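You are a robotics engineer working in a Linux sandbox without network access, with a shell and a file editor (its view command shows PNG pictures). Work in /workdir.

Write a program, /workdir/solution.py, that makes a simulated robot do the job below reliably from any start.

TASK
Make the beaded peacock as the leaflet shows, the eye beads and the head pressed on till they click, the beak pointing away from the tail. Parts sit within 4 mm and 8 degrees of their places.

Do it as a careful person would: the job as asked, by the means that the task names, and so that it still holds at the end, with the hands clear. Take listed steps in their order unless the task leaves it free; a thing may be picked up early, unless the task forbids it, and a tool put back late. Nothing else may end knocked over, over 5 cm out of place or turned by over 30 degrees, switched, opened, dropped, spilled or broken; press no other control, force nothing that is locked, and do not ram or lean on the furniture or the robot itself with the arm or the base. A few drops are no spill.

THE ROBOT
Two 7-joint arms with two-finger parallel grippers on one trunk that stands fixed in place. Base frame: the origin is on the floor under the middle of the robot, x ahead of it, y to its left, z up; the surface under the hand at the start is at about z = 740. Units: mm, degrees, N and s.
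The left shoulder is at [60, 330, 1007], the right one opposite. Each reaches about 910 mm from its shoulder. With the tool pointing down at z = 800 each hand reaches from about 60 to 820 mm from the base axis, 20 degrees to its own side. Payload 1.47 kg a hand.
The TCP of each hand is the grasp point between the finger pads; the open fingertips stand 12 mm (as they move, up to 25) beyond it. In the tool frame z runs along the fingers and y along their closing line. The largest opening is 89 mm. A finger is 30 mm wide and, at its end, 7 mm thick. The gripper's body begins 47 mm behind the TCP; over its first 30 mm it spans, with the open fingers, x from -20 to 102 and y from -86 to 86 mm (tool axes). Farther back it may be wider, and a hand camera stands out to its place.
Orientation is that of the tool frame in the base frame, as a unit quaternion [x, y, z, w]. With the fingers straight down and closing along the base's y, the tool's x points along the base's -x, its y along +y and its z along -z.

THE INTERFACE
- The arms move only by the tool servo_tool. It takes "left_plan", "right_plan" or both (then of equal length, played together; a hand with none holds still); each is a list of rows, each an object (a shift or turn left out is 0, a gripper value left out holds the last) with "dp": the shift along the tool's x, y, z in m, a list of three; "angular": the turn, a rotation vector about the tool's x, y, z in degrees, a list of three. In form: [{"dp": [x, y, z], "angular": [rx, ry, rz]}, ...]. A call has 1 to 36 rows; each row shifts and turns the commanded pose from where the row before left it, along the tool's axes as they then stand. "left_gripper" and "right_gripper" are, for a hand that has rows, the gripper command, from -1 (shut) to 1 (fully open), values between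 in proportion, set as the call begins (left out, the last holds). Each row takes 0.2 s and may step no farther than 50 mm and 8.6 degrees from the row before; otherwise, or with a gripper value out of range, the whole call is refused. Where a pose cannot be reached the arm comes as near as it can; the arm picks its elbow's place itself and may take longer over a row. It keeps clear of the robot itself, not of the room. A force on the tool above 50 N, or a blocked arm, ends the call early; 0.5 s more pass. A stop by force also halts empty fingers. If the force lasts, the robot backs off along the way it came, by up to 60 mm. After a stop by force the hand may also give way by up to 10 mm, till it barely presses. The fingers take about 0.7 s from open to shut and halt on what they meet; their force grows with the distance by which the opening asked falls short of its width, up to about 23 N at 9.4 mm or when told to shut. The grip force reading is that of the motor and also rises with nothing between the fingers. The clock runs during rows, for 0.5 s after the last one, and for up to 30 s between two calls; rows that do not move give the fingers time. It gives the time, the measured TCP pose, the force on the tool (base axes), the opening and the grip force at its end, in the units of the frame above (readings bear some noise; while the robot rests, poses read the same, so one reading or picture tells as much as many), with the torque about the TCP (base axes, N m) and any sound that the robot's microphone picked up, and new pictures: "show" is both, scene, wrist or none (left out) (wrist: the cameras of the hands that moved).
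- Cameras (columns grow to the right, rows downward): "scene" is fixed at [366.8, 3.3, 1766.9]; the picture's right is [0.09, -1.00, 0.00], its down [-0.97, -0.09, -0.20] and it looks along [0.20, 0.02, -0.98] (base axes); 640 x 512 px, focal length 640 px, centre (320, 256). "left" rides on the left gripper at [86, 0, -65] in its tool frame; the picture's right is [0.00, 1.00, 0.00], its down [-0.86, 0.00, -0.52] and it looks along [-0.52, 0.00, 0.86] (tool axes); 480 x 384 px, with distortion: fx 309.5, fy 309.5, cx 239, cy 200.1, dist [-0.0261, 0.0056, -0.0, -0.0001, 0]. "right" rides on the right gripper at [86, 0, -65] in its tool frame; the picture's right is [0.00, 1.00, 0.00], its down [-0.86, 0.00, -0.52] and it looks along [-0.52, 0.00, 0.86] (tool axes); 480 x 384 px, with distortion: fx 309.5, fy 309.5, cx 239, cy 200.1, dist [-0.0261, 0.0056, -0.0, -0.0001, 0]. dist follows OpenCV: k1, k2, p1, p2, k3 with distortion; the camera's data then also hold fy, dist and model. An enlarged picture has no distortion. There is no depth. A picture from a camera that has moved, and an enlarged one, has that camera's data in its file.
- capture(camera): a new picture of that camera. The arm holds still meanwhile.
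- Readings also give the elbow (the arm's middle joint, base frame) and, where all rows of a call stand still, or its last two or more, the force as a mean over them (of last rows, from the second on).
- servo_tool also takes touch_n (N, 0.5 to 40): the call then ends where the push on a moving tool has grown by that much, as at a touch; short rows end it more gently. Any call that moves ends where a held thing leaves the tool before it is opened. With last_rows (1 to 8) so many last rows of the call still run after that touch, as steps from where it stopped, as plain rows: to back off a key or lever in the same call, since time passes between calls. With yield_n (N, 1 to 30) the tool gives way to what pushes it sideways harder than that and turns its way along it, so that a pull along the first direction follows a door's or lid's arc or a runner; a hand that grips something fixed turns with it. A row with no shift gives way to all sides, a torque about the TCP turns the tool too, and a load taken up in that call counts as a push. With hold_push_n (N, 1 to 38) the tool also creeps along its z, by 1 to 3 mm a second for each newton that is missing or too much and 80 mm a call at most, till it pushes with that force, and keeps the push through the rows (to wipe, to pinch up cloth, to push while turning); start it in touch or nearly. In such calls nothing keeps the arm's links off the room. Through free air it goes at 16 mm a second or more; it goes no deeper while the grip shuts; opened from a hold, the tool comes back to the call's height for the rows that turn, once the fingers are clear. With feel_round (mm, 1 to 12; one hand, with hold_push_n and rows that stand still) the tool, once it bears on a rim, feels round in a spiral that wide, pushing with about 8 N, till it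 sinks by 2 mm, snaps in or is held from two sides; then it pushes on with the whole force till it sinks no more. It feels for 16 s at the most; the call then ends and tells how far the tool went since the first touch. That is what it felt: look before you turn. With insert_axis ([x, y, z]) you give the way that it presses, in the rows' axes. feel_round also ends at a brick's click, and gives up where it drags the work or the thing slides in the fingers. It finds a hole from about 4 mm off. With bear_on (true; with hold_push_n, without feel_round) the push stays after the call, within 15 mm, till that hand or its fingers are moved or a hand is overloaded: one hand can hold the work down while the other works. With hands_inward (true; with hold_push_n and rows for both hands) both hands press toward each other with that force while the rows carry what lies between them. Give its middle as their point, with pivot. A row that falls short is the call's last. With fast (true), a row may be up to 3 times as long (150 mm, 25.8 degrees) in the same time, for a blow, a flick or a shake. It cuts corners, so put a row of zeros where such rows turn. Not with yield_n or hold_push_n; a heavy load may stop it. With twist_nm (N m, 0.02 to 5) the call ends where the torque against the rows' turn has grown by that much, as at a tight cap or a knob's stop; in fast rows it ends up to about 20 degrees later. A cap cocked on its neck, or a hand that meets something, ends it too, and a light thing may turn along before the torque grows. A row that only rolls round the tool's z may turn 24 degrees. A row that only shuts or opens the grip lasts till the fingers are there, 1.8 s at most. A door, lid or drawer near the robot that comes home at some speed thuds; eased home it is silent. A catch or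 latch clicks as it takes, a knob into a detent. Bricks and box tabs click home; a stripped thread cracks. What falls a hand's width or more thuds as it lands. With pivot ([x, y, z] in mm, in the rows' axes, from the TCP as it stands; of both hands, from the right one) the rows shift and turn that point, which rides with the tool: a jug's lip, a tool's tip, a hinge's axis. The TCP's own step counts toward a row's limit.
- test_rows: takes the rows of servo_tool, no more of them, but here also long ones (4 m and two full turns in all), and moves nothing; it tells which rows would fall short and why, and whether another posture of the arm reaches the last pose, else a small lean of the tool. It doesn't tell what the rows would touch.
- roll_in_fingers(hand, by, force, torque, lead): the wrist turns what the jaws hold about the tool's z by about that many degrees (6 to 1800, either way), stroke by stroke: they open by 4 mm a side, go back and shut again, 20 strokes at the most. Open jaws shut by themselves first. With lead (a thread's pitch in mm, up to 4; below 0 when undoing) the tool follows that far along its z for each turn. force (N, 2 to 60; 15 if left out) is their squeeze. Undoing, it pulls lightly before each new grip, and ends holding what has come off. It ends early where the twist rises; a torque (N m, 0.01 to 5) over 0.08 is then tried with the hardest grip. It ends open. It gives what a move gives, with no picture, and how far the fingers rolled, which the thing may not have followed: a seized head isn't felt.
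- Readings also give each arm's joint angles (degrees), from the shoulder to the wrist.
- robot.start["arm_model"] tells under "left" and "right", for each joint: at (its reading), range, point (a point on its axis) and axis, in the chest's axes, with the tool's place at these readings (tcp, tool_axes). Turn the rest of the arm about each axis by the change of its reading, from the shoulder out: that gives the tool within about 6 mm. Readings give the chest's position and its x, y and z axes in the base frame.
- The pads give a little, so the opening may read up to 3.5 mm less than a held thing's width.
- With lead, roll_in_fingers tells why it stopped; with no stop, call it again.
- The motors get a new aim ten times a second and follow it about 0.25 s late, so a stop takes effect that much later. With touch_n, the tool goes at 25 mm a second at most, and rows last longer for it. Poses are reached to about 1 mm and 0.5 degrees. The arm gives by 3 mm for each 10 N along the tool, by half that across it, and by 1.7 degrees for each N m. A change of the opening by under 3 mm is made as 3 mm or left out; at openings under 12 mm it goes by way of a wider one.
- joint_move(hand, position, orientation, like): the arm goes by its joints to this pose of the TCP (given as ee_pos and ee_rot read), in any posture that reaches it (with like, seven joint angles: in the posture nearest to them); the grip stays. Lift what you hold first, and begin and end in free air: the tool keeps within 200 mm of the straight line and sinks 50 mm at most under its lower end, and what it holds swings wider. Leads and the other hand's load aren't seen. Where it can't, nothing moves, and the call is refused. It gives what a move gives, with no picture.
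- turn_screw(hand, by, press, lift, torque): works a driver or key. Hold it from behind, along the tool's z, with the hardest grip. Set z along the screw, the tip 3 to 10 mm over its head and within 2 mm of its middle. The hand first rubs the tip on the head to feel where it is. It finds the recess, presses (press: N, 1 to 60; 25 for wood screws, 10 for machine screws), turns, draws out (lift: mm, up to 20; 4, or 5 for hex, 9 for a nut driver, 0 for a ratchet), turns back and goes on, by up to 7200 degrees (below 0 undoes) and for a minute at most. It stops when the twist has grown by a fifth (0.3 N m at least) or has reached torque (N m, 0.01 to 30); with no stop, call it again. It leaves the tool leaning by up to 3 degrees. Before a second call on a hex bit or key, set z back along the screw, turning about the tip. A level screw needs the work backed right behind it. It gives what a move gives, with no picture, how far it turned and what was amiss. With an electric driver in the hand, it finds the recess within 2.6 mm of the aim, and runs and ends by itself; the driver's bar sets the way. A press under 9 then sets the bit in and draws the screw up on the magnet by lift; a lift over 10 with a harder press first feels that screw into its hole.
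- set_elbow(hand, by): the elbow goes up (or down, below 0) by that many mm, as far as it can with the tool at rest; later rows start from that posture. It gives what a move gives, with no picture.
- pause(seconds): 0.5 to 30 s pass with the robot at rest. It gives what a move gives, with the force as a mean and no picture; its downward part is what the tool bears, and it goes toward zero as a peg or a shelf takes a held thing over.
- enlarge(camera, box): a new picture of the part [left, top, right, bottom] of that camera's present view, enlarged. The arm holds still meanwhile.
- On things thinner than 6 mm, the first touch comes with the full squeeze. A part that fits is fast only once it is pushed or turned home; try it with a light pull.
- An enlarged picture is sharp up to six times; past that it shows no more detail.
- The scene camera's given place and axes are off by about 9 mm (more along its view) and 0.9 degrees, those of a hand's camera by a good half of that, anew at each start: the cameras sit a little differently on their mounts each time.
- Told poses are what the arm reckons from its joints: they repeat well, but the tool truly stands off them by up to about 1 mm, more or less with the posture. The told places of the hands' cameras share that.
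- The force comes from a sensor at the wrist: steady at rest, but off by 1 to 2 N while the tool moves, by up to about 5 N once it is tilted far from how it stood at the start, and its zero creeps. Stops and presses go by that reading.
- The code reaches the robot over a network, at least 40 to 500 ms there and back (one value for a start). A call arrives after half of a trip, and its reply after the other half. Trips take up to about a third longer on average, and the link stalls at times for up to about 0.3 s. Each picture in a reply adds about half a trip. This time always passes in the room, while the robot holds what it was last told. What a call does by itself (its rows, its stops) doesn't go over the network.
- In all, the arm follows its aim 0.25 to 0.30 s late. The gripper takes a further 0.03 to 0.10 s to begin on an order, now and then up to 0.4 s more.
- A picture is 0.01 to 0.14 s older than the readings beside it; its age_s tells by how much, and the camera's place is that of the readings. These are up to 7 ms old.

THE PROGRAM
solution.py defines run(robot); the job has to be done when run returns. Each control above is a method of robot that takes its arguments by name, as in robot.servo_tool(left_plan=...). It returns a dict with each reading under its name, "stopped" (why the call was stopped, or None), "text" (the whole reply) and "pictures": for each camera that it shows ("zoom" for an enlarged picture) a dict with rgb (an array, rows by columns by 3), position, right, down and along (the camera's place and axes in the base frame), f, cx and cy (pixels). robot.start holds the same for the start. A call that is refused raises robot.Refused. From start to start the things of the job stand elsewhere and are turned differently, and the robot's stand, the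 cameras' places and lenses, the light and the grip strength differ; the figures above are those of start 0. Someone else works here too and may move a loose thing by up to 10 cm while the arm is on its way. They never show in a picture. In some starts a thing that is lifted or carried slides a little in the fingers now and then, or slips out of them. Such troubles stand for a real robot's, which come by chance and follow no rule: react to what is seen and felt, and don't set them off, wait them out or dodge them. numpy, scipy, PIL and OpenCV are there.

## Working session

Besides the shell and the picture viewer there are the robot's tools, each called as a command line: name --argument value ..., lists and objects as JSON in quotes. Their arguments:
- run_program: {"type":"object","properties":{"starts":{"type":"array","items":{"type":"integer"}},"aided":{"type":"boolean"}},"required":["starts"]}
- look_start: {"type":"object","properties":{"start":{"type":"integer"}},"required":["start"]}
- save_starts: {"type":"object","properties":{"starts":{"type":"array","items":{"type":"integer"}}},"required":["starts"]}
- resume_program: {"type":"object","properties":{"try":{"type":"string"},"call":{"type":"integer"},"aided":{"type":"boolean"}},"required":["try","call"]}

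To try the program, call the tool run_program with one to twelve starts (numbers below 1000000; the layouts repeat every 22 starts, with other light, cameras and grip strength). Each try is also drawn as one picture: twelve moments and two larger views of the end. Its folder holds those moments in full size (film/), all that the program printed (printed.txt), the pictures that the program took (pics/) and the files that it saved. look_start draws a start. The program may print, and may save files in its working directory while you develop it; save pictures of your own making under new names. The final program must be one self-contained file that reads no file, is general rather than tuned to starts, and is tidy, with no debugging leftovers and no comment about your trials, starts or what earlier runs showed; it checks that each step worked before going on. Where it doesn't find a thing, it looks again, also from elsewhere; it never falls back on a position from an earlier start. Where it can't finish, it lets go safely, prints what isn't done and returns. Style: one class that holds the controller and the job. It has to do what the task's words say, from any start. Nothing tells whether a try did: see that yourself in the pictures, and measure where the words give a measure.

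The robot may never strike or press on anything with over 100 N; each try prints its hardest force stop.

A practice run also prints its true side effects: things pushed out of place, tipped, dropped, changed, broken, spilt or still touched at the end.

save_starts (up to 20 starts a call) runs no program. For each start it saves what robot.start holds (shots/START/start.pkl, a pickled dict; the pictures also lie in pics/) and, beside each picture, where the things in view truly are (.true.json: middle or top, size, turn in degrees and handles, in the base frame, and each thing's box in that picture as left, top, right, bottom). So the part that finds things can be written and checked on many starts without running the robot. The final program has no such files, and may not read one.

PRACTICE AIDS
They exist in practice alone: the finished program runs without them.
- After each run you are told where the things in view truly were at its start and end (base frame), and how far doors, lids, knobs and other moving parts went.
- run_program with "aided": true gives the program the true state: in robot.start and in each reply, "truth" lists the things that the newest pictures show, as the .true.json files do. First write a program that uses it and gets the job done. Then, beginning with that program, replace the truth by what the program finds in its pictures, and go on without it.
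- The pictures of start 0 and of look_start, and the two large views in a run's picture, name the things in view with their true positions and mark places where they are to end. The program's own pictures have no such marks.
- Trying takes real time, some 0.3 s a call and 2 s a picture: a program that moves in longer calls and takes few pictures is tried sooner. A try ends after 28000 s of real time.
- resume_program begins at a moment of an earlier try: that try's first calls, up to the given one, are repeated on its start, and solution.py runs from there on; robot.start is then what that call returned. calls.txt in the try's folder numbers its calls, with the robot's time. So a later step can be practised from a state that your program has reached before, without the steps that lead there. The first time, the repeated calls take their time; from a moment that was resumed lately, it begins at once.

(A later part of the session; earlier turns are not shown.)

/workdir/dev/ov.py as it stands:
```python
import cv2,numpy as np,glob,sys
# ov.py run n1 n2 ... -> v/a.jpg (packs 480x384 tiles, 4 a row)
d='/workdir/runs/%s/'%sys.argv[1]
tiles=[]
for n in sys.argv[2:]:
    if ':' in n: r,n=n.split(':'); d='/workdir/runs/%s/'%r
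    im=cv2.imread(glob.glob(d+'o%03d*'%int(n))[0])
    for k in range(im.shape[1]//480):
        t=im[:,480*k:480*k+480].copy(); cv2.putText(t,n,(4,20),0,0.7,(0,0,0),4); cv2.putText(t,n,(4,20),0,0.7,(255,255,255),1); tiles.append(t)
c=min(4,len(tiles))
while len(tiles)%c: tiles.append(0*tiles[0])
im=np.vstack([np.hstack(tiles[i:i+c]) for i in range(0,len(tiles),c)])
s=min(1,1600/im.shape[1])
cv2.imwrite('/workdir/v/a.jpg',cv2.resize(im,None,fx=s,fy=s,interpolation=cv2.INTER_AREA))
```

```bash
cd /workdir; cut -c1-260 runs/030_start103/log.txt | head -14; echo ...; cut -c1-420 runs/030_start107/log.txt | head -64
```

```text
   0     0 survey
 182   386 SETBACK the plinth is not to be seen
 182   386 surveyed None missing ['quill', 'navy', 'teal', 'eye', 'body', 'head'] []
 182   386 survey
 361   766 SETBACK the plinth is not to be seen
 361   766 surveyed None missing ['quill', 'navy', 'teal', 'eye', 'body', 'head'] []
 361   766 survey
 540  1140 SETBACK the plinth is not to be seen
 540  1140 surveyed None missing ['quill', 'navy', 'teal', 'eye', 'body', 'head'] []
 540  1140 survey
 719  1501 SETBACK the plinth is not to be seen
 719  1501 surveyed None missing ['quill', 'navy', 'teal', 'eye', 'body', 'head'] []
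 719  1501 survey
 898  1849 SETBACK the plinth is not to be seen
...
   0     0 survey
  43    81 surveyed ([520.4, 24.0, 740.5], 119.1, 'agree 0.93') missing [] [('body', 534, -346, 761), ('eye', 652, -163, 762), ('eye', 554, -173, 762), ('eye', 689, -287, 754), ('eye', 471, -148, 754), ('eye', 457, -266, 754), ('head', 581, -269, 758), ('quill', 632, 240, 799), ('teal', 675, 238, 757), ('navy', 585, 299, 766), ('teal', 484, 198, 757), ('quill', 632, 197, 799), ('navy', 580, 184, 766), ('navy', 709, 2
  43    81 == plan quill 0 left cost 0.8 [631.3, 323.7, 802.2] up 1.00 slant 60 h 26 w 4.0 gc 0.0 None cpu 5
  48   106 check quill moved [-0.5, -0.3, 0.1] agree 0.41 of 54 o001
  51   112 took opening 4.0 of 4.0 grip 20.1
  53   114 REFUSED joint_move {'position': [647.7, 229.5, 1020.8], 'like': [12.8, 0.5, -1.7, 131.5, 11.2, -0.7, -13.7]} left [-2.2, 21.2, 0.3, 145.4, -5.1, -45.7, 4.5] it found no way there; nothing moved
  62   139 sight grip [-2.8, 0.3, 1.2] [0.1, 2.4, -0.0] mouth [-0.5, 0.7, 0.2] plinth [-0.5, 0.7, 0.2] doubt 0.32 [([1, 38, 77], [6, 67, 105]), ([129, 273, 263], [179, 370, 350])] o002
  66   146 thread True opening 4.0 [0.1 -0.6 25.5] F[0.3 0.2 0.3] | [-0.0 -0.3 1.1] F[0.1 -1.1 3.0] | [-0.1 -0.1 1.0] F[0.1 -0.6 5.7]
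  67   147 push_home True opening 4.0 [-0.0 -0.6 1.1] F[0.3 -0.2 1.5]
  71   150 confirm [-0.1, -0.7, 1.7] tilt 1.5  [19, 98] [75, 142] o003
  71   150 == plan quill 4 left cost 0.8 [631.3, 365.4, 799.2] up 1.00 slant 30 h 26 w 4.0 gc 0.0 None cpu 4
  78   168 check quill moved [-0.1, -1.3, -0.3] agree 0.71 of 136 o004
  81   174 took opening 4.0 of 4.0 grip 19.9
  91   192 sight grip [1.3, 0.2, -2.4] [-0.4, -1.8, 0.4] mouth [0.7, -1.2, 0.1] plinth [0.7, -1.1, 0.1] doubt 0.32 [([63, 63], [97, 96]), ([240, 198], [335, 339])] o005
  95   199 thread True opening 4.0 [-0.6 -0.1 25.3] F[-0.2 0.0 0.1] | [0.3 0.1 0.9] F[0.0 0.4 2.6] | [0.3 0.1 0.9] F[-0.4 0.5 7.4]
  96   200 push_home True opening 4.0 [-0.0 0.0 2.1] F[0.3 -0.0 -0.2]
 100   203 confirm [-0.2, 0.7, 2.0] tilt 1.8  [111, 101] [143, 137] o006
 100   203 == plan quill 1 left cost 1.0 [633.1, 282.4, 798.9] up 1.00 slant 45 h 26 w 4.0 gc 0.0 None cpu 4
 108   222 check quill moved [-2.6, -3.0, 5.0] agree 0.38 of 48 o007
 111   228 took opening 4.0 of 4.0 grip 20.2
 115   235 HEARD thud
 118   241 sight grip [0.0, 0.0, 0.0] [0.0, 0.0, 0.0] mouth [2.4, -0.8, -0.0] plinth [2.0, -0.6, -0.0] doubt 4.94 [([2, 4], [6, 39]), ([0, 9], [212, 330])] o008
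 118   241 SETBACK quill 1 the plinth is not where it was
 118   241 survey
 144   292 feathers 0.67/216 0.79/141
 148   314 search_seat quill 1 navy loose 0.60
 176   368 feathers 0.69/417 0.79/377
 181   406 search_seat quill 1 navy loose 0.71
 213   468 feathers 0.72/692 0.73/548
 218   506 search_seat quill 1 navy loose 0.74
 242   553 feathers 0.73/691 0.72/549
 247   592 search_seat quill 1 navy loose 0.75
 247   592 surveyed ([507.6, -19.9, 740.4], 145.3, 'agree 0.73') missing ['quill'] [('body', 536, -345, 761), ('eye', 690, -286, 754), ('eye', 653, -164, 763), ('navy', 465, 134, 778), ('eye', 555, -175, 763), ('eye', 471, -148, 754), ('eye', 459, -266, 754), ('navy', 394, 207, 749), ('head', 582, -270, 758), ('teal', 466, 220, 749), ('teal', 675, 238, 757), ('navy', 708, 290, 757)]
 259   618 search_fingers 0.50 against 0.23 [-15.4, 1.3, -0.4] TAKEN
 259   618 sight grip [-13.0, -0.1, -2.0] [0.8, -8.0, -0.7] mouth [0.0, -0.0, 0.4] plinth [-0.1, -0.0, 0.4] doubt 1.56 [([4, 6, 39, 50], [6, 30, 68, 80]), ([157, 247, 275, 263], [219, 344, 387, 369])] o009
 263   626 thread True opening 3.6 [-0.0 -0.2 25.4] F[0.4 -0.5 -0.3] | [-0.0 -0.4 1.1] F[0.5 0.3 2.3] | [-0.0 -0.3 1.2] F[0.8 0.6 4.1]
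 265   628 push_home True opening 3.6 [-0.0 -0.4 1.1] F[0.3 -0.6 2.2] | [0.1 -0.1 1.5] F[0.4 0.0 0.9]
 269   632 confirm [-0.8, -1.5, 4.9] tilt 1.7  [18, 60] [68, 113] o010
 269   632 SETBACK quill 1 the quill does not sit right
 269   632 settle quill 1
 269   632 == plan quill 1 right cost 1.1 [515.9, -58.2, 845.5] up 0.92 slant 45 h 26 w 4.0 gc 0.0 None cpu 5
 276   653 check quill moved [-0.7, 0.8, -2.9] agree 0.70 of 151 o011
 279   660 took opening 4.0 of 4.0 grip 20.6
 283   664 push_home True opening 4.0 [-0.2 -0.0 1.8] F[-0.5 -1.2 2.1] | [-0.2 0.0 1.8] F[-0.8 -0.9 5.0] | [0.2 -0.2 1.7] F[-1.7 -1.1 1.5]
 286   668 confirm [0.4, -1.0, 1.5] tilt 1.4  [120] [154] o012
 286   668 SETBACK quill 3 no quill is to be seen
 286   668 survey
 311   711 feathers 0.61/170 0.81/144 0.49/142
 316   728 search_seat quill 3 navy loose 0.78
 348   790 feathers 0.60/293 0.77/405 0.51/295
 353   818 search_seat quill 3 head loose 0.77
 386   876 feathers 0.61/460 0.73/594 0.54/514
 391   908 search_seat quill 3 navy loose 0.83
 415   954 feathers 0.64/459 0.73/593 0.54/513
 420   989 search_seat quill 3 navy loose 0.81
 420   989 surveyed ([507.4, -19.7, 740.4], 145.3, 'agree 0.71') missing ['quill'] [('body', 536, -345, 762), ('eye', 690, -286, 755), ('navy', 394, 208, 750), ('eye', 653, -164, 763), ('eye', 555, -175, 763), ('eye', 459, -266, 754), ('eye', 471, -148, 754), ('head', 582, -269, 758), ('teal', 466, 220, 749), ('navy', 465, 135, 775), ('teal', 675, 238, 757), ('navy', 709, 290, 757)]
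 420   989 SETBACK quill 3 no quill is to be seen
 420   989 survey
 442  1025 feathers 0.58/172 0.80/144 0.45/145
 447  1037 search_seat quill 3 navy loose 0.82
 479  1097 feathers 0.53/294 0.75/401 0.48/293
 484  1116 search_seat quill 3 navy loose 0.82
 517  1175 feathers 0.62/465 0.71/595 0.53/515
 522  1206 search_seat quill 3 navy loose 0.80
```

```bash
cd /workdir && sed -n 106,126p runs/030_start107/calls.txt | cut -c1-330; ls runs/030_start107 | grep -v state | head -20; python3 dev/ov.py 030_start107 1 7 8
```

```text
106 221.6 s servo_tool
107 221.9 s enlarge
108 223.5 s servo_tool
109 226.4 s servo_tool
110 228.3 s servo_tool
111 230.1 s servo_tool
112 233.7 s joint_move
113 235.4 s joint_move
114 237.0 s servo_tool
115 237.3 s enlarge
116 241.0 s joint_move
117 241.3 s enlarge
118 244.5 s servo_tool
119 246.7 s joint_move
120 249.2 s joint_move
121 252.1 s joint_move
122 254.3 s joint_move
123 254.6 s enlarge
124 257.2 s joint_move
125 257.6 s enlarge
126 260.6 s joint_move
calls.txt
film
film.png
log.txt
o001_check.jpg
o002_sight.jpg
o003_confirm.jpg
o004_check.jpg
o005_sight.jpg
o006_confirm.jpg
o007_check.jpg
o008_sight.jpg
o009_sight.jpg
o010_confirm.jpg
o011_check.jpg
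o012_confirm.jpg
pics
printed.txt
solution.py
```

```bash
cd /workdir && cat src/f_see.py
```

```text
    # ---------------------------------------------------------------- seeing

    def look(self, hand, target=None, size=None):
        """A view from a hand's camera: all of it, or enlarged to be `size` high about the target."""
        box = np.array([0, 0, 480, 384])
        if target is not None:
            eye, axes = self.camera(hand, *self.pose(hand))
            pixel, span = project(Record(eye=eye, axes=axes, f=310.0, centre=np.array([240, 196])), target)
            half = np.array([5, 4]) * int(np.clip(size / span / 8, 10, 48))
            middle = np.clip(pixel.round().astype(int), half, box[2:] - half)
            box = np.r_[middle - half, middle + half]
        picture = self.robot.enlarge(camera=hand, box=box.tolist())["pictures"]["zoom"]
        view = self.develop(hand, picture, {side: (*self.pose(side), self.opening(side)) for side in HANDS})
        for side in HANDS:
            for pixels in silhouette(view, self.held[side].kind, *self.carried(side)) if self.held[side] else []:
                paint(view.clear, pixels.mean(0) + 1.3 * (pixels - pixels.mean(0)), 0)
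        return view

    def develop(self, hand, picture, grippers):
        """Makes a view of a picture. A camera's first picture is mostly table, and sets its white balance."""
        image = cv2.GaussianBlur(picture["rgb"].astype(np.float32), (0, 0), 0.7)
        image /= self.greys.setdefault(hand, np.median(image[:250].reshape(-1, 3), 0))
        view = Record(hand=hand, tool=grippers[hand][:2], image=image, maps=colour_maps(image), f=picture["f"],
                      centre=np.array([picture["cx"], picture["cy"]]), clear=np.full(image.shape[:2], 255, np.uint8),
                      blocks=[block for gripper in grippers.values() for block in hand_blocks(*gripper)])
        view.eye, view.axes = self.camera(hand, *view.tool)
        for p, R, low, high in view.blocks:
            pixels, span = project(view, p + corners(low - 3, high + 3) @ R.T)
            if span.min() * view.f > 15:
                paint(view.clear, pixels, 0)
        return view

    @staticmethod
    def expect(thing, shift, twist, pivot=None, axes=np.eye(3)):
        """Sets how far a thing may be off its present pose: mm along the axes, and degrees about them."""
        spread = np.r_[np.broadcast_to(shift, 3), np.radians(np.broadcast_to(twist, 3))]
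        thing.prior = Record(p=thing.p, R=thing.R, pivot=thing.p if pivot is None else pivot, axes=axes, spread=spread,
                             reach=1.5 + 2.5 * np.max(shift) + 0.9 * np.max(twist))

    def fit(self, views, things, reaches, calibrate=False, without=()):
        """Moves things till their outlines lie on the edges in the views, searching within each reach in turn.

        Each view may shift a little, as the arm stands off its told pose; with `calibrate` the cameras' mounts
        move too. Each thing gets the counts of its outline's points that each view shows and that it confirms."""
        first_view, first_mount = 6 * len(things), 6 * len(things) + 3 * len(views)
        loose = np.tile([6, 6, 8, 0.012, 0.012, 0.012], 2) if calibrate else np.full(12, 1e-6)
        nudges = [0.5 if calibrate else 0.3 + length(view.eye - things[0].p) / 500 for view in views]
        spread = np.concatenate([thing.prior.spread for thing in things] + [np.repeat(nudges, 3), loose])
        state, mounts = np.zeros(len(spread)), dict(self.mounts)
        for i, thing in enumerate(things):
            prior, twist = thing.prior, thing.R @ thing.prior.R.T
            moved = thing.p - prior.pivot - twist @ (prior.p - prior.pivot)
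            state[6 * i:6 * i + 6] = np.r_[moved @ prior.axes, np.radians(turn_vector(twist)) @ prior.axes]
        eyes = [thing for thing in things if thing.kind == "eye"]
        for reach in reaches:
            for eye in eyes if reach >= 3 else ():
                roll = turn(Z, match_pattern(views, eye.p[None], eye.R[None])[2][0])
                eye.R, eye.prior.R = eye.R @ roll, eye.prior.R @ roll
            world = self.obstacles([*things, *without])
            world.balls = np.vstack([world.balls[world.balls[:, 3] > 1]] + [
                placed(FILLING[thing.kind], thing.p, thing.R) for thing in things if thing.kind in FILLING])
            boxes = [box for box in world.boxes if box[3][2] < 50]
            blocks = []
            for k, view in enumerate(views):
                view.eye, view.axes = self.camera(view.hand, *view.tool)
                view.eye = view.eye + state[first_view + 3 * k:][:3]
                for i, thing in enumerate(things):
                    prior = thing.prior
                    points, normals, offsets, noise, strength = self.edges_of(
                        view, thing, Record(balls=world.balls, boxes=boxes + view.blocks), min(reach, prior.reach))
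                    J = np.zeros((len(points), len(state)))
                    lever = points - prior.pivot - prior.axes @ state[6 * i:][:3]
                    J[:, 6 * i:6 * i + 6] = np.c_[normals @ prior.axes, np.cross(lever, normals) @ prior.axes]
                    J[:, first_view + 3 * k:][:, :3] = -normals
                    J[:, first_mount + 6 * HANDS.index(view.hand):][:, :6] = -np.c_[
                        normals @ view.axes, np.cross(points - view.eye, normals) @ view.axes]
                    blocks.append((J, offsets, noise, strength, np.full(len(points), i * len(views) + k)))
            J, offsets, noise, strength, owner = (np.concatenate(column) for column in zip(*blocks))
            error = np.zeros(len(J))
            for _ in range(6):
                weight = strength / (1 + (error / np.maximum(noise, reach / 6)) ** 2) ** 2 / (2 * noise) ** 2
                normal = J.T @ (weight[:, None] * J) + np.diag(spread ** -2)
                step = np.linalg.solve(normal, J.T @ (weight * offsets) - state / spread ** 2)
                error = offsets - J @ step
            state += step
            for i, thing in enumerate(things):
                prior, (shift, twist) = thing.prior, state[6 * i:6 * i + 6].reshape(2, 3) @ thing.prior.axes.T
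                twist = turn(np.degrees(twist))
                thing.p, thing.R = prior.pivot + shift + twist @ (prior.p - prior.pivot), twist @ prior.R
            for hand, (shift, twist) in zip(HANDS, state[first_mount:].reshape(2, 2, 3)):
                place, axes = mounts[hand]
                self.mounts[hand] = place + axes @ shift, axes @ turn(np.degrees(twist))
        agrees = (strength > 0) & (abs(error) < 2.5 * noise)
        shown, confirmed = (np.bincount(owner, weights, len(things) * len(views)).reshape(len(things), -1)
                            for weights in (None, agrees))
        root = np.linalg.cholesky(np.linalg.inv(normal))
        for i, thing in enumerate(things):
            thing.shown, thing.confirmed, thing.spread = shown[i], confirmed[i], root[6 * i:6 * i + 6]
        for eye in eyes:
            eye.confirmed *= min(1, match_pattern(views, eye.p[None], eye.R[None])[1][0] / 0.75) ** 2
        for view in views:
            view.eye, view.axes = self.camera(view.hand, *view.tool)

    @staticmethod
    def edges_of(view, thing, world, reach):
        """The visible points of a thing's outline, with the way that each can be measured, and the offset,
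        noise and strength of the edge found there."""
        points, normals, pieces = outline(view, thing)
        pixels, span = project(view, points)
        keep = in_picture(view, pixels, 5)
        if keep.any():
            keep[keep] = ~hidden(view.eye, points[keep], world)
        points, normals, pieces, pixels, span = (a[keep] for a in (points, normals, pieces, pixels, span))
        if not len(points):
            return points, points, span, span, span
        colours = np.array([piece.colour for piece in SHAPES[thing.kind]])[pieces]
        offsets, strength = find_edges(view, pixels, normals, colours, max(reach / span.mean(), 1.5))
        ways = np.c_[normals, -(normals * (pixels - view.centre)).sum(1) / view.f] @ view.axes.T
        noise = np.hypot(0.35 * span, np.where(colours == "dark", 0.4, 0.15))
        return points, ways, offsets * span, noise, np.where(strength > 0.15, strength, 0)

    @staticmethod
    def agreement(thing, views=slice(None)):
        """The share of a fitted thing's visible outline that the views confirm."""
        return thing.confirmed[views].sum() / max(thing.shown[views].sum(), 12)

    @staticmethod
    def explain(views, thing):
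        """Takes a thing's pixels out of the search for others."""
        for view in views:
            cover = np.zeros_like(view.free)
            for pixels in silhouette(view, thing.kind, thing.p, thing.R):
                paint(cover, pixels, 1)
            view.free[cover > 0] = 0
            view.seeds[cv2.dilate(cover, np.ones((5, 5), np.uint8)) > 0] = 0

    def begin_search(self, views):
        """Opens the views to a search of the table's top, but for the grippers and the leaflet."""
        for view in views:
            view.free = view.clear.copy()
            if self.leaflet:
                sheet = corners([0, -LEAFLET_HALF, 4], [0, LEAFLET_HALF, 150]) @ turn(Y, LEAFLET_LEAN).T
                pixels, span = project(view, self.leaflet.p + sheet @ self.leaflet.R.T)
                if span.min() * view.f > 15:
                    paint(view.free, pixels, 0)
            ways = sight_line(view, np.dstack(np.indices(view.free.shape)[::-1]))
            spots = view.eye + ways * (TABLE - view.eye[2]) / np.minimum(ways[..., 2:], -1e-3)
            view.seeds = view.free * (box_gap(spots, *TABLE_TOP) < 0) * (view.axes[2, 2] < -0.6)

    def find_plinth(self, views):
        """The plinth's rough pose, by its gold hub and post, or None."""
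        self.begin_search(views)
        for view in views:
            view.free[(view.maps["vivid"] > 110) & (view.maps["gold"] < 110)] = 0
        options = [(0, 0, None, None)]
        for _ in range(4):
            radius, view, pixel = deepest_spot(views, "gold")
            if radius < 4 or max(option[1] for option in options) > 0.5:
                break
            options.append(match(views, "plinth", view.eye, sight_line(view, pixel)))
            cv2.circle(view.seeds, pixel.astype(int), 40, 0, -1)
        _, share, p, R = max(options, key=lambda option: option[0])
        return Record(kind="plinth", p=p, R=R) if share > 0.15 else None

    def find_furniture(self, views):
        """Finds the leaflet by its pale foot, the boards by their wooden rims, and the cloth by its colour."""
        ends = np.array([[0, -LEAFLET_HALF + 10], [0, LEAFLET_HALF - 10]])
        p, R = find_flat(views, "pale", 1, [(*(ends + [x, 0]), 16, weight) for x, weight in ((9, 1), (-9, -1))],
                         (740, 930), (-250, 300))
        self.leaflet, self.boards = Record(p=p, R=R), []
        for kind, model in BOARDS.items():
            strokes = []
            for inset, width, weight in ((9, 6, -0.5), (1.5, 4, 1)):
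                rim = corners(np.r_[inset - model.half, 0], np.r_[model.half - inset, 0])[[0, 2, 6, 4, 0], :2]
                strokes += [(a, b, width, weight) for a, b in zip(rim, rim[1:])]
            strokes += [(low[:2] + 13, high[:2] - 13, 26, 0.2) for low, high in model.blocks]
            p, R = find_flat(views, "wood", BOARD_HEIGHT, strokes, (420, 820), model.side)
            board = Record(kind=kind, p=p, R=R)
            self.expect(board, (5, 5, 0.1), (0.1, 0.1, 3))
            self.fit(views, [board], (4, 2, 1.5))
            self.boards.append(board)
        self.corner = np.mean([board.p for board in self.boards], 0) * [1, 1, 0] + CORNER + TABLE * Z
        plane, cloth = chart(views, "cloth", 15)
        folds = plane[::10, ::10][cv2.blur(cloth, (15, 15))[::10, ::10] > 130]
        self.cloth = np.c_[folds, np.full(len(folds), 22)]

    def find_parts(self, views):
        """Adds the loose parts that the views show and that are not yet known, thickest first."""
        self.begin_search(views)
        for thing in [self.plinth] + [part for part in self.parts if part.state != "held"]:
            self.explain(views, thing)
        boxes = self.obstacles().boxes
        for _ in range(45):
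            radius, view, pixel = deepest_spot(views, "vivid")
            if radius < 3.5 or not self.missing():
                return
            disc = np.zeros_like(view.seeds)
            cv2.circle(disc, pixel.astype(int), int(radius * view.f / (view.eye[2] - TABLE)) + 2, 1, -1)
            view.seeds[disc > 0] = 0
            shares = {name: view.maps[name][disc > 0].mean() for name in ("green", "teal", "blue")}
            colour = "green" if shares["green"] > 30 else max(shares, key=shares.get)
            options = [match(views, kind, view.eye, sight_line(view, pixel), boxes) + (kind,)
                       for kind in SEED_KINDS[colour] if 0.35 < radius / FILLING[kind][:, 3].max() < 2]
            if not options:
                continue
            _, share, p, R, kind = max(options, key=lambda option: option[0])
            if share > 0.2 and kind in self.missing():
                part = Record(kind=kind, p=p, R=R, state="loose", views=views, rests=0)
                if self.refine(part, views) > 0.4:
                    self.parts.append(part)
                    self.explain(views, part)

    def missing(self):
        return [kind for kind, count in NEEDED.items() if sum(part.kind == kind for part in self.parts) < count]

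    def refine(self, part, views):
        """Fits a resting part in each way that it can lie there, and then freely, till one fits well.
        Gives the share of its outline that is confirmed."""
        axis, trials = part.R[:, 2], []

        def attempt(p, R, rise, twists, reaches=(5, 3, 2, 1.5, 1.2)):
            trial = Record(kind=part.kind, p=p, R=R)
            self.expect(trial, (3, 3, rise), twists, axes=frame(Z, axis))
            self.fit(views, [trial], reaches, without=[part])
            trials.append(trial)
            trials.sort(key=self.agreement, reverse=True)
            return self.agreement(trials[0])

        if axis[2] > 0.9:
            share = attempt(part.p, part.R, 0.7, (3, 3, 15) if part.kind == "quill" else (1.5, 1.5, 15))
        else:
            turns = [part.R] + [frame(axis, Z) @ turn(Z, roll) for roll in HEAD_ROLLS if part.kind == "head"]
            turns += [turn(Z, 180.0) @ R for R in turns if part.kind in ("eye", "head", "quill")]
            turns += [frame(side * unit(axis * [1, 1, 0]) - EYE_DIP * Z) for side in (1, -1) if part.kind == "eye"]
            for R in turns:
                share = attempt(part.p, R, 1.0, (5, 1.5 if part.kind == "head" else 6, 10))
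                if share > 0.8:
                    break
        if part.kind == "eye" and share < 0.7:
            share = attempt(*search_pattern(views, trials[0].p), 3, 15)
        if share < 0.5:
            share = attempt(part.p, trials[0].R, 4, 20, (9, 7, 5, 3, 2, 1.5))
        vars(part).update(vars(trials[0]))
        return share
```

View /workdir/v/a.jpg

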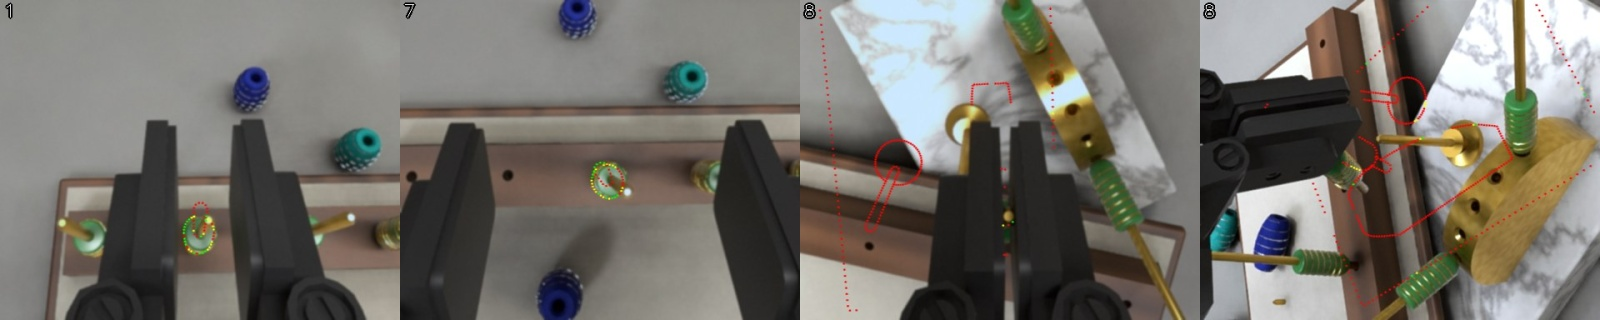

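```bash
cd /workdir && ls runs/030_start107/pics | head -5; ls runs/030_start107/pics | wc -l; ls runs/030_start107/film; cat dev/replay.py; cat dev/ov.py; ls runs/030_start103/pics | head -30 | tr '\n' ' '
```

```text
000_left.json
000_left.png
000_right.json
000_right.png
000_scene.json
1676
00_0s.png
01_124s.png
02_247s.png
03_687s.png
04_1057s.png
05_1599s.png
06_2242s.png
07_3217s.png
08_3766s.png
09_4644s.png
10_5420s.png
11_6597s.png
"""Rebuilds views from a run's saved pictures (runs with dev/hook.py)."""
import sys,re,json;sys.path[:0]=['/workdir','/workdir/dev']
from data import *
_start=pickle.load(open('/workdir/shots/0/start.pkl','rb'))
def state(run,call):
    d='/workdir/runs/%s/'%run
    f=max(f for f in glob.glob(d+'state*.pkl') if int(f[-8:-4])<=call)
    s=make(_start); vars(s).update(pickle.load(open(f,'rb'))); return s
def enlarges(run):
    d='/workdir/runs/%s/'%run
    refused=[int(l[:4]) for l in open(d+'log.txt') if 'REFUSED' in l]
    calls=[int(l.split()[0]) for l in open(d+'calls.txt') if 'enlarge' in l]
    for r in refused: calls=[c+(c>=r) for c in calls]
    return dict(zip(calls,sorted((f[:-4] for f in glob.glob(d+'pics/*zoom.png')),key=lambda f:int(f.split('/')[-1][:-5]))))
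def pic_of(run,call): return enlarges(run)[call]
def view(s,run,call,hand,opening=50,other=None):
    f=pic_of(run,call); j=json.load(open(f+'.json'))
    A=np.array([j['right'],j['down'],j['along']]).T; R=A@CAMERA_AXES.T; R=frame(R[:,2],R[:,0]); p=np.array(j['position'])-R@CAMERA_PLACE
    j['rgb']=cv2.imread(f+'.png')[...,::-1]
    h=s.arms[OTHER[hand]].home
    return s.develop(hand,j,{hand:(p,R,opening),OTHER[hand]:other or (h.p,h.R,50)})
def checks(run,kind):
    "(call, hand, planned position, agreement)"
    out=[]
    for l in open('/workdir/runs/%s/log.txt'%run):
        m=re.search(r'== plan (\w+) \w+ (left|right) cost [\d.]+ (\[.*?\])',l)
        if m: plan=m; fresh=True
        m=re.search(r'check (\w+) moved .* agree ([\d.]+)',l)
        if m and m[1]==kind and fresh: out.append((int(l[:4]),plan[2],np.array(eval(plan[3])),float(m[2])))
        if m or 'comb' in l: fresh=False
    return out
def survey_views(s,run,call):
    "views of the last survey before call"
    L=[l for l in open('/workdir/runs/%s/log.txt'%run) if re.match(r'\s*\d+\s+\d+ survey',l) and int(l[:4])<=call]
    a,b=int(L[-2][:4]),int(L[-1][:4]); out=[]
    for c,f in enlarges(run).items():
        j=json.load(open(f+'.json'))
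        if a<c<=b and j['f']<330 and j['along'][2]<-0.9: out.append(view(s,run,c,'left' if j['position'][1]>30 else 'right'))
    return out
import cv2,numpy as np,glob,sys
# ov.py run n1 n2 ... -> v/a.jpg (packs 480x384 tiles, 4 a row)
d='/workdir/runs/%s/'%sys.argv[1]
tiles=[]
for n in sys.argv[2:]:
    if ':' in n: r,n=n.split(':'); d='/workdir/runs/%s/'%r
    im=cv2.imread(glob.glob(d+'o%03d*'%int(n))[0])
    for k in range(im.shape[1]//480):
        t=im[:,480*k:480*k+480].copy(); cv2.putText(t,n,(4,20),0,0.7,(0,0,0),4); cv2.putText(t,n,(4,20),0,0.7,(255,255,255),1); tiles.append(t)
c=min(4,len(tiles))
while len(tiles)%c: tiles.append(0*tiles[0])
im=np.vstack([np.hstack(tiles[i:i+c]) for i in range(0,len(tiles),c)])
s=min(1,1600/im.shape[1])
cv2.imwrite('/workdir/v/a.jpg',cv2.resize(im,None,fx=s,fy=s,interpolation=cv2.INTER_AREA))
000_left.json 000_left.png 000_right.json 000_right.png 000_scene.json 000_scene.png 011_zoom.json 011_zoom.png 013_zoom.json 013_zoom.png 016_zoom.json 016_zoom.png 018_zoom.json 018_zoom.png 025_zoom.json 025_zoom.png 028_zoom.json 028_zoom.png 034_zoom.json 034_zoom.png 037_zoom.json 037_zoom.png 040_zoom.json 040_zoom.png 044_zoom.json 044_zoom.png 046_zoom.json 046_zoom.png 053_zoom.json 053_zoom.png 
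```

```bash
cd /workdir && cat dev/sheet.py; python3 dev/sheet.py v/a.jpg 4 0.62 $(ls runs/030_start103/pics/*zoom.png | sort -t/ -k4 -n | head -12); cat src/a_sight.py | sed -n 1,200p
```

```text
import sys,cv2,numpy as np
def sheet(files,out,cols=3,scale=1.0,label=True):
    ims=[]
    for f in files:
        im=cv2.imread(f) if isinstance(f,str) else f
        if scale!=1: im=cv2.resize(im,None,fx=scale,fy=scale,interpolation=cv2.INTER_AREA if scale<1 else cv2.INTER_CUBIC)
        if label and isinstance(f,str): cv2.putText(im,f.split('/')[-1][:-4],(3,14),0,0.45,(0,255,255),1)
        ims.append(im)
    H=max(i.shape[0] for i in ims);W=max(i.shape[1] for i in ims)
    ims=[cv2.copyMakeBorder(i,0,H-i.shape[0],0,W-i.shape[1],cv2.BORDER_CONSTANT) for i in ims]
    while len(ims)%cols: ims.append(ims[0]*0)
    cv2.imwrite(out,np.vstack([np.hstack(ims[i:i+cols]) for i in range(0,len(ims),cols)]))
if __name__=='__main__':
    sheet(sys.argv[4:],sys.argv[1],int(sys.argv[2]),float(sys.argv[3]))


# -------------------------------------------------------------------- pictures

def eye_skin(heights, angles):
    """Points on an eye bead, at these heights and these angles round it."""
    radii = np.interp(heights, *np.array(PROFILES["eye"][0]).T)
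    return np.c_[radii * np.cos(np.radians(angles)), radii * np.sin(np.radians(angles)), heights]


def eye_pattern():
    """Points all over an eye bead, their normals, and for each of its rolls which colour each point has."""
    heights, angles = (grid.ravel() for grid in np.meshgrid(np.arange(-18, 19, 2.0), np.arange(0, 360, 7.5)))
    rolls, points = np.arange(-45, 45, 7.5), eye_skin(heights, angles)
    around = (angles - rolls[:, None] + 45) % 90 - 45
    ring_index = sum(np.hypot((heights - middle) / half, around / spread) < 1 for _, middle, half, spread in EYE_RINGS)
    return Record(points=points, normals=unit(points * [1, 1, 0.4]), rolls=rolls,
                  colours=["green"] + [colour for colour, *_ in EYE_RINGS], has=np.eye(4)[ring_index])


def shape_of(kind):
    """What a camera sees of a thing: convex solids, and flat outlines that face one way."""
    def solid(points, colour):
        return Record(points=points, colour=colour, facing=None)

    def flat(points, colour, facing, within=80):
        return Record(points=points, colour=colour, facing=facing, within=within)

    if kind == "plinth":
        arc = np.vstack([HUB + HUB_RADIUS * turn(Y, np.linspace(-90, 90, 46)) @ Z,
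                         [[side * HUB_RADIUS, HUB[1], SLAB[2]] for side in (-1, 1)]])
        return [solid(np.vstack([arc - HUB_HALF * Y, arc + HUB_HALF * Y]), "gold"),
                solid(POST + lathe([(POST_SEAT, 2), (POST_TOP - 2, 2), (POST_TOP, 1)], 16), "gold"),
                solid(POST + lathe([(SLAB[2], 12), (SLAB[2] + 2, 12)]), "gold"),
                flat(corners(-SLAB, SLAB)[1::2], "pale", Z)]
    if kind == "plinth body":
        bead = shape_of("body")[0]
        return shape_of("plinth") + [solid(bead.points + POST + SEATS["body"][0] * Z, bead.colour)]
    if kind in FEATHERS:
        return [solid(piece.points + ALONG[name] * Z, piece.colour) for name in kind.split()
                for piece in shape_of(name) if piece.facing is None]
    if kind in BOARDS:
        half = np.r_[BOARDS[kind].half - 3, BOARD_HEIGHT]
        return [flat(corners(-half, half)[1::2], "no wood", Z)]
    shape = [solid(points, colour) for points, colour in zip(pieces_of(kind), PIECE_COLOURS[kind])]
    if kind != "quill":
        ways = [-Z] if kind in ("eye", "head") else [-Z, Z]
        shape += [flat(ring(way * (-FOOT[kind] - 0.5), Z, 2.9, 16), "dark", way, 55) for way in ways]
    if kind == "eye":
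        colour, middle, half, spread = EYE_RINGS[-1]
        across, along, _ = ring(np.zeros(3), Z, 1, 16).T
        spot = eye_skin(middle + half * along, spread * across)
        shape += [flat(spot @ R.T, colour, R[:, 0], 62) for R in turn(Z, np.arange(0, 360, 90.0))]
    return shape


SHAPES = {kind: shape_of(kind) for kind in [*FILLING, *BOARDS, "plinth"]}
PATTERN = eye_pattern()


def colour_maps(image):
    """How much each pixel has of each colour, from 0 to 255, in a picture where the table is (1, 1, 1)."""
    hue, _, value = cv2.split(cv2.cvtColor(image, cv2.COLOR_RGB2HSV))
    vivid = (value - image.min(2)) / (value + 0.12)

    def band(x, low, high, soft):
        return np.clip(np.minimum(x - low, high - x) / soft + 0.5, 0, 1)

    strong = band(vivid, 0.23, 9, 0.16)
    warm = hue + 60 * np.maximum(vivid - 0.48, 0)
    maps = {"gold": strong * band(warm, 32, 75, 5), "green": strong * band(hue, 65, 160, 8),
            "teal": strong * band(hue, 160, 200, 8), "blue": strong * band(hue, 223, 262, 6),
            "cloth": strong * band(hue, 200, 223, 6),
            "wood": band(warm, 4, 31, 5) * band(vivid, 0.14, 9, 0.12), "pale": image.min(2) * 1.2 - 0.8}
    maps["plume"] = strong * np.maximum(band(warm, 32, 160, 5), 0.8 * band(hue, 150, 262, 8))
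    maps["head"] = np.maximum(maps["blue"], np.maximum(maps["gold"], maps["teal"]))
    maps["vivid"] = strong * (band(warm, 32, 205, 5) + band(hue, 223, 262, 6))
    maps["no wood"], maps["dark"] = 1 - maps["wood"], 1.25 - 1.3 * np.sqrt(value)
    return {name: (255 * np.clip(m, 0, 1)).astype(np.uint8) for name, m in maps.items()}


def project(view, points):
    """The pixels of points in a view, and how many mm a pixel spans at each."""
    local = (points - view.eye) @ view.axes
    span = np.maximum(local[..., 2], 1) / view.f
    return local[..., :2] / span[..., None] + view.centre, span


def sight_line(view, pixels):
    return (pixels - view.centre) / view.f @ view.axes[:, :2].T + view.axes[:, 2]


def in_picture(view, pixels, margin=0):
    return ((pixels >= margin) & (pixels <= np.array(view.image.shape[1::-1]) - 1 - margin)).all(-1)


def sample(image, pixels):
    return cv2.remap(image, np.asarray(pixels, np.float32), None, cv2.INTER_LINEAR)


def paint(canvas, pixels, value):
    cv2.fillConvexPoly(canvas, cv2.convexHull((pixels * 8).astype(np.int32)), value, shift=3)


def silhouette(view, kind, p, R):
    """The pixels of each solid of a thing."""
    return [project(view, p + piece.points @ R.T)[0] for piece in SHAPES[kind] if piece.facing is None]


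def hand_blocks(p, R, opening):
    """A gripper as boxes (p, R, low corner, high corner), a little larger than life."""
    return [(p, R * [1, side, 1], low - 1.4, high + 1.4) for low, high in hand_boxes(opening) for side in (1, -1)]


def hidden(eye, points, world):
    """Which points lie behind a ball or a box of the world."""
    distance, ways = length(points - eye)[:, None], unit(points - eye)
    centres = world.balls[:, :3] - eye
    along = ways @ centres.T
    chord = np.maximum(world.balls[:, 3] - 0.6, 0) ** 2 - (centres ** 2).sum(1) + along ** 2
    behind = ((chord > 0) & (along > 0) & (along - np.sqrt(abs(chord)) < distance - 1.2)).any(1)
    p, R, low, high = (np.array(column, float) for column in zip(*world.boxes))
    origin = (eye - p)[:, None] @ R
    steps = (np.stack([low + 0.6, high - 0.6])[:, :, None] - origin) / (ways @ R + 1e-9)
    enter, leave = steps.min(0).max(2), steps.max(0).min(2)
    return behind | ((enter < leave) & (enter > 0) & (enter < distance.T)).any(0)


def outline(view, thing):
    """Points spread along the outline of a thing's pieces, their outward normals in the picture, and the pieces."""
    found = [(np.zeros((0, 3)), np.zeros((0, 2)), np.zeros(0, int))]
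    for index, piece in enumerate(SHAPES[thing.kind]):
        points = thing.p + piece.points @ thing.R.T
        if piece.facing is not None and angle(thing.R @ piece.facing, view.eye - points[0]) > piece.within:
            continue
        pixels, span = project(view, points)
        if span.min() * view.f < 20:
            continue
        hull = cv2.convexHull(pixels.astype(np.float32), returnPoints=False)[:, 0]
        hull = np.r_[hull, hull[0]]
        sides = np.diff(pixels[hull], axis=0)
        run = np.r_[0, np.cumsum(length(sides))]
        step = max(2.5, 1.2 / span.mean(), run[-1] / 160)
        at = np.arange(step / 2, run[-1], step)
        side = np.searchsorted(run, at) - 1
        spread = np.column_stack([np.interp(at, run, column) for column in points[hull].T])
        found.append((spread, unit(sides[side])[:, ::-1] * [1, -1], np.full(len(at), index)))
    return [np.concatenate(column) for column in zip(*found)]


def find_edges(view, pixels, normals, colours, reach):
    """Along each normal, the offset in pixels of the edge that has its colour inside, and that edge's strength.

    The points first vote for a common shift, so that stray edges do not draw them apart."""
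    offsets = np.arange(-np.ceil(reach) - 3, np.ceil(reach) + 3.1, 0.5)
    line = pixels[:, None] + offsets[:, None] * normals[:, None]
    profile = sample(view.image, line)
    share = np.zeros(line.shape[:2])
    for name in set(colours):
        share[colours == name] = sample(view.maps[name], line[colours == name]) / 255
    contrast = length(profile[:, 6:-2] - profile[:, 2:-6])
    polarity = np.clip(1.6 * (share[:, :-8] - share[:, 8:]), 0, 1)
    strength = contrast / (contrast + 0.08) * polarity * in_picture(view, line[:, 4:-4], 3)
    offsets = offsets[4:-4]
    shifts = np.stack(np.meshgrid(*[np.linspace(-reach, reach, 15)] * 2), -1).reshape(-1, 2)
    shifts = shifts[length(shifts) <= reach]
    rows = np.arange(len(pixels))
    votes = strength[rows, np.round((shifts @ normals.T - offsets[0]) * 2).astype(int)].sum(1)
    expected = normals @ shifts[np.argmax(votes * (1 - 0.25 * (length(shifts) / reach) ** 2))]
    before, here, after = contrast[:, :-2], contrast[:, 1:-1], contrast[:, 2:]
    strength = strength[:, 1:-1] * (here >= before) * (here > after)
    near = np.exp(-0.5 * ((offsets[1:-1] - expected[:, None]) / max(reach / 3, 1.5)) ** 2)
    best = rows, np.argmax(strength * near, 1)
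    fine = 0.25 * (before[best] - after[best]) / np.minimum(before[best] - 2 * here[best] + after[best], -1e-6)
    return offsets[1:-1][best[1]] + np.clip(fine, -0.3, 0.3), strength[best] * (near[best] > 0.05)


def match_pattern(views, p, R):
    """For a stack of poses of an eye bead: how much of its skin shows its pattern at the best roll, what share
    that is of the skin that shows any of its colours, and that roll."""
    points = p[:, None] + PATTERN.points @ R.transpose(0, 2, 1)
    normals, seen, skin = PATTERN.normals @ R.transpose(0, 2, 1), np.zeros(points.shape[:2] + (4,)), 1e-6
    for view in views:
        pixels, span = project(view, points)
        weight = np.maximum((unit(view.eye - points) * normals).sum(-1) - 0.3, 0) / span * in_picture(view, pixels)
        if weight.any():
            seen += np.dstack([sample(view.maps[name], pixels) for name in PATTERN.colours]) * weight[..., None] / 255
            skin = skin + weight.sum(1)
    matched = np.tensordot(seen, PATTERN.has, ((1, 2), (1, 2)))
    return matched.max(1) / skin, (matched.max(1) + 4) / (seen.sum((1, 2)) + 5), PATTERN.rolls[matched.argmax(1)]


def search_pattern(views, p):
    """The pose near p at which the views show the most of an eye bead's pattern."""
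    heights = np.linspace(-1, 1, 120)
    turns = frame(apply(turn(Z, 137.5 * np.arange(120)), np.c_[np.sqrt(1 - heights ** 2), 0 * heights, heights]))
    places, steps = np.tile(p, (120, 1)), np.vstack([np.zeros(3), np.eye(3), -np.eye(3)])
    for count, step in ((24, 3.0), (16, 3.0), (8, 2.0), (4, 1.5)):
        best = np.argsort(-match_pattern(views, places, turns)[0])[:count]
        places, turns = places[best, None] + step * steps, np.repeat(turns[best], len(steps), 0)
```

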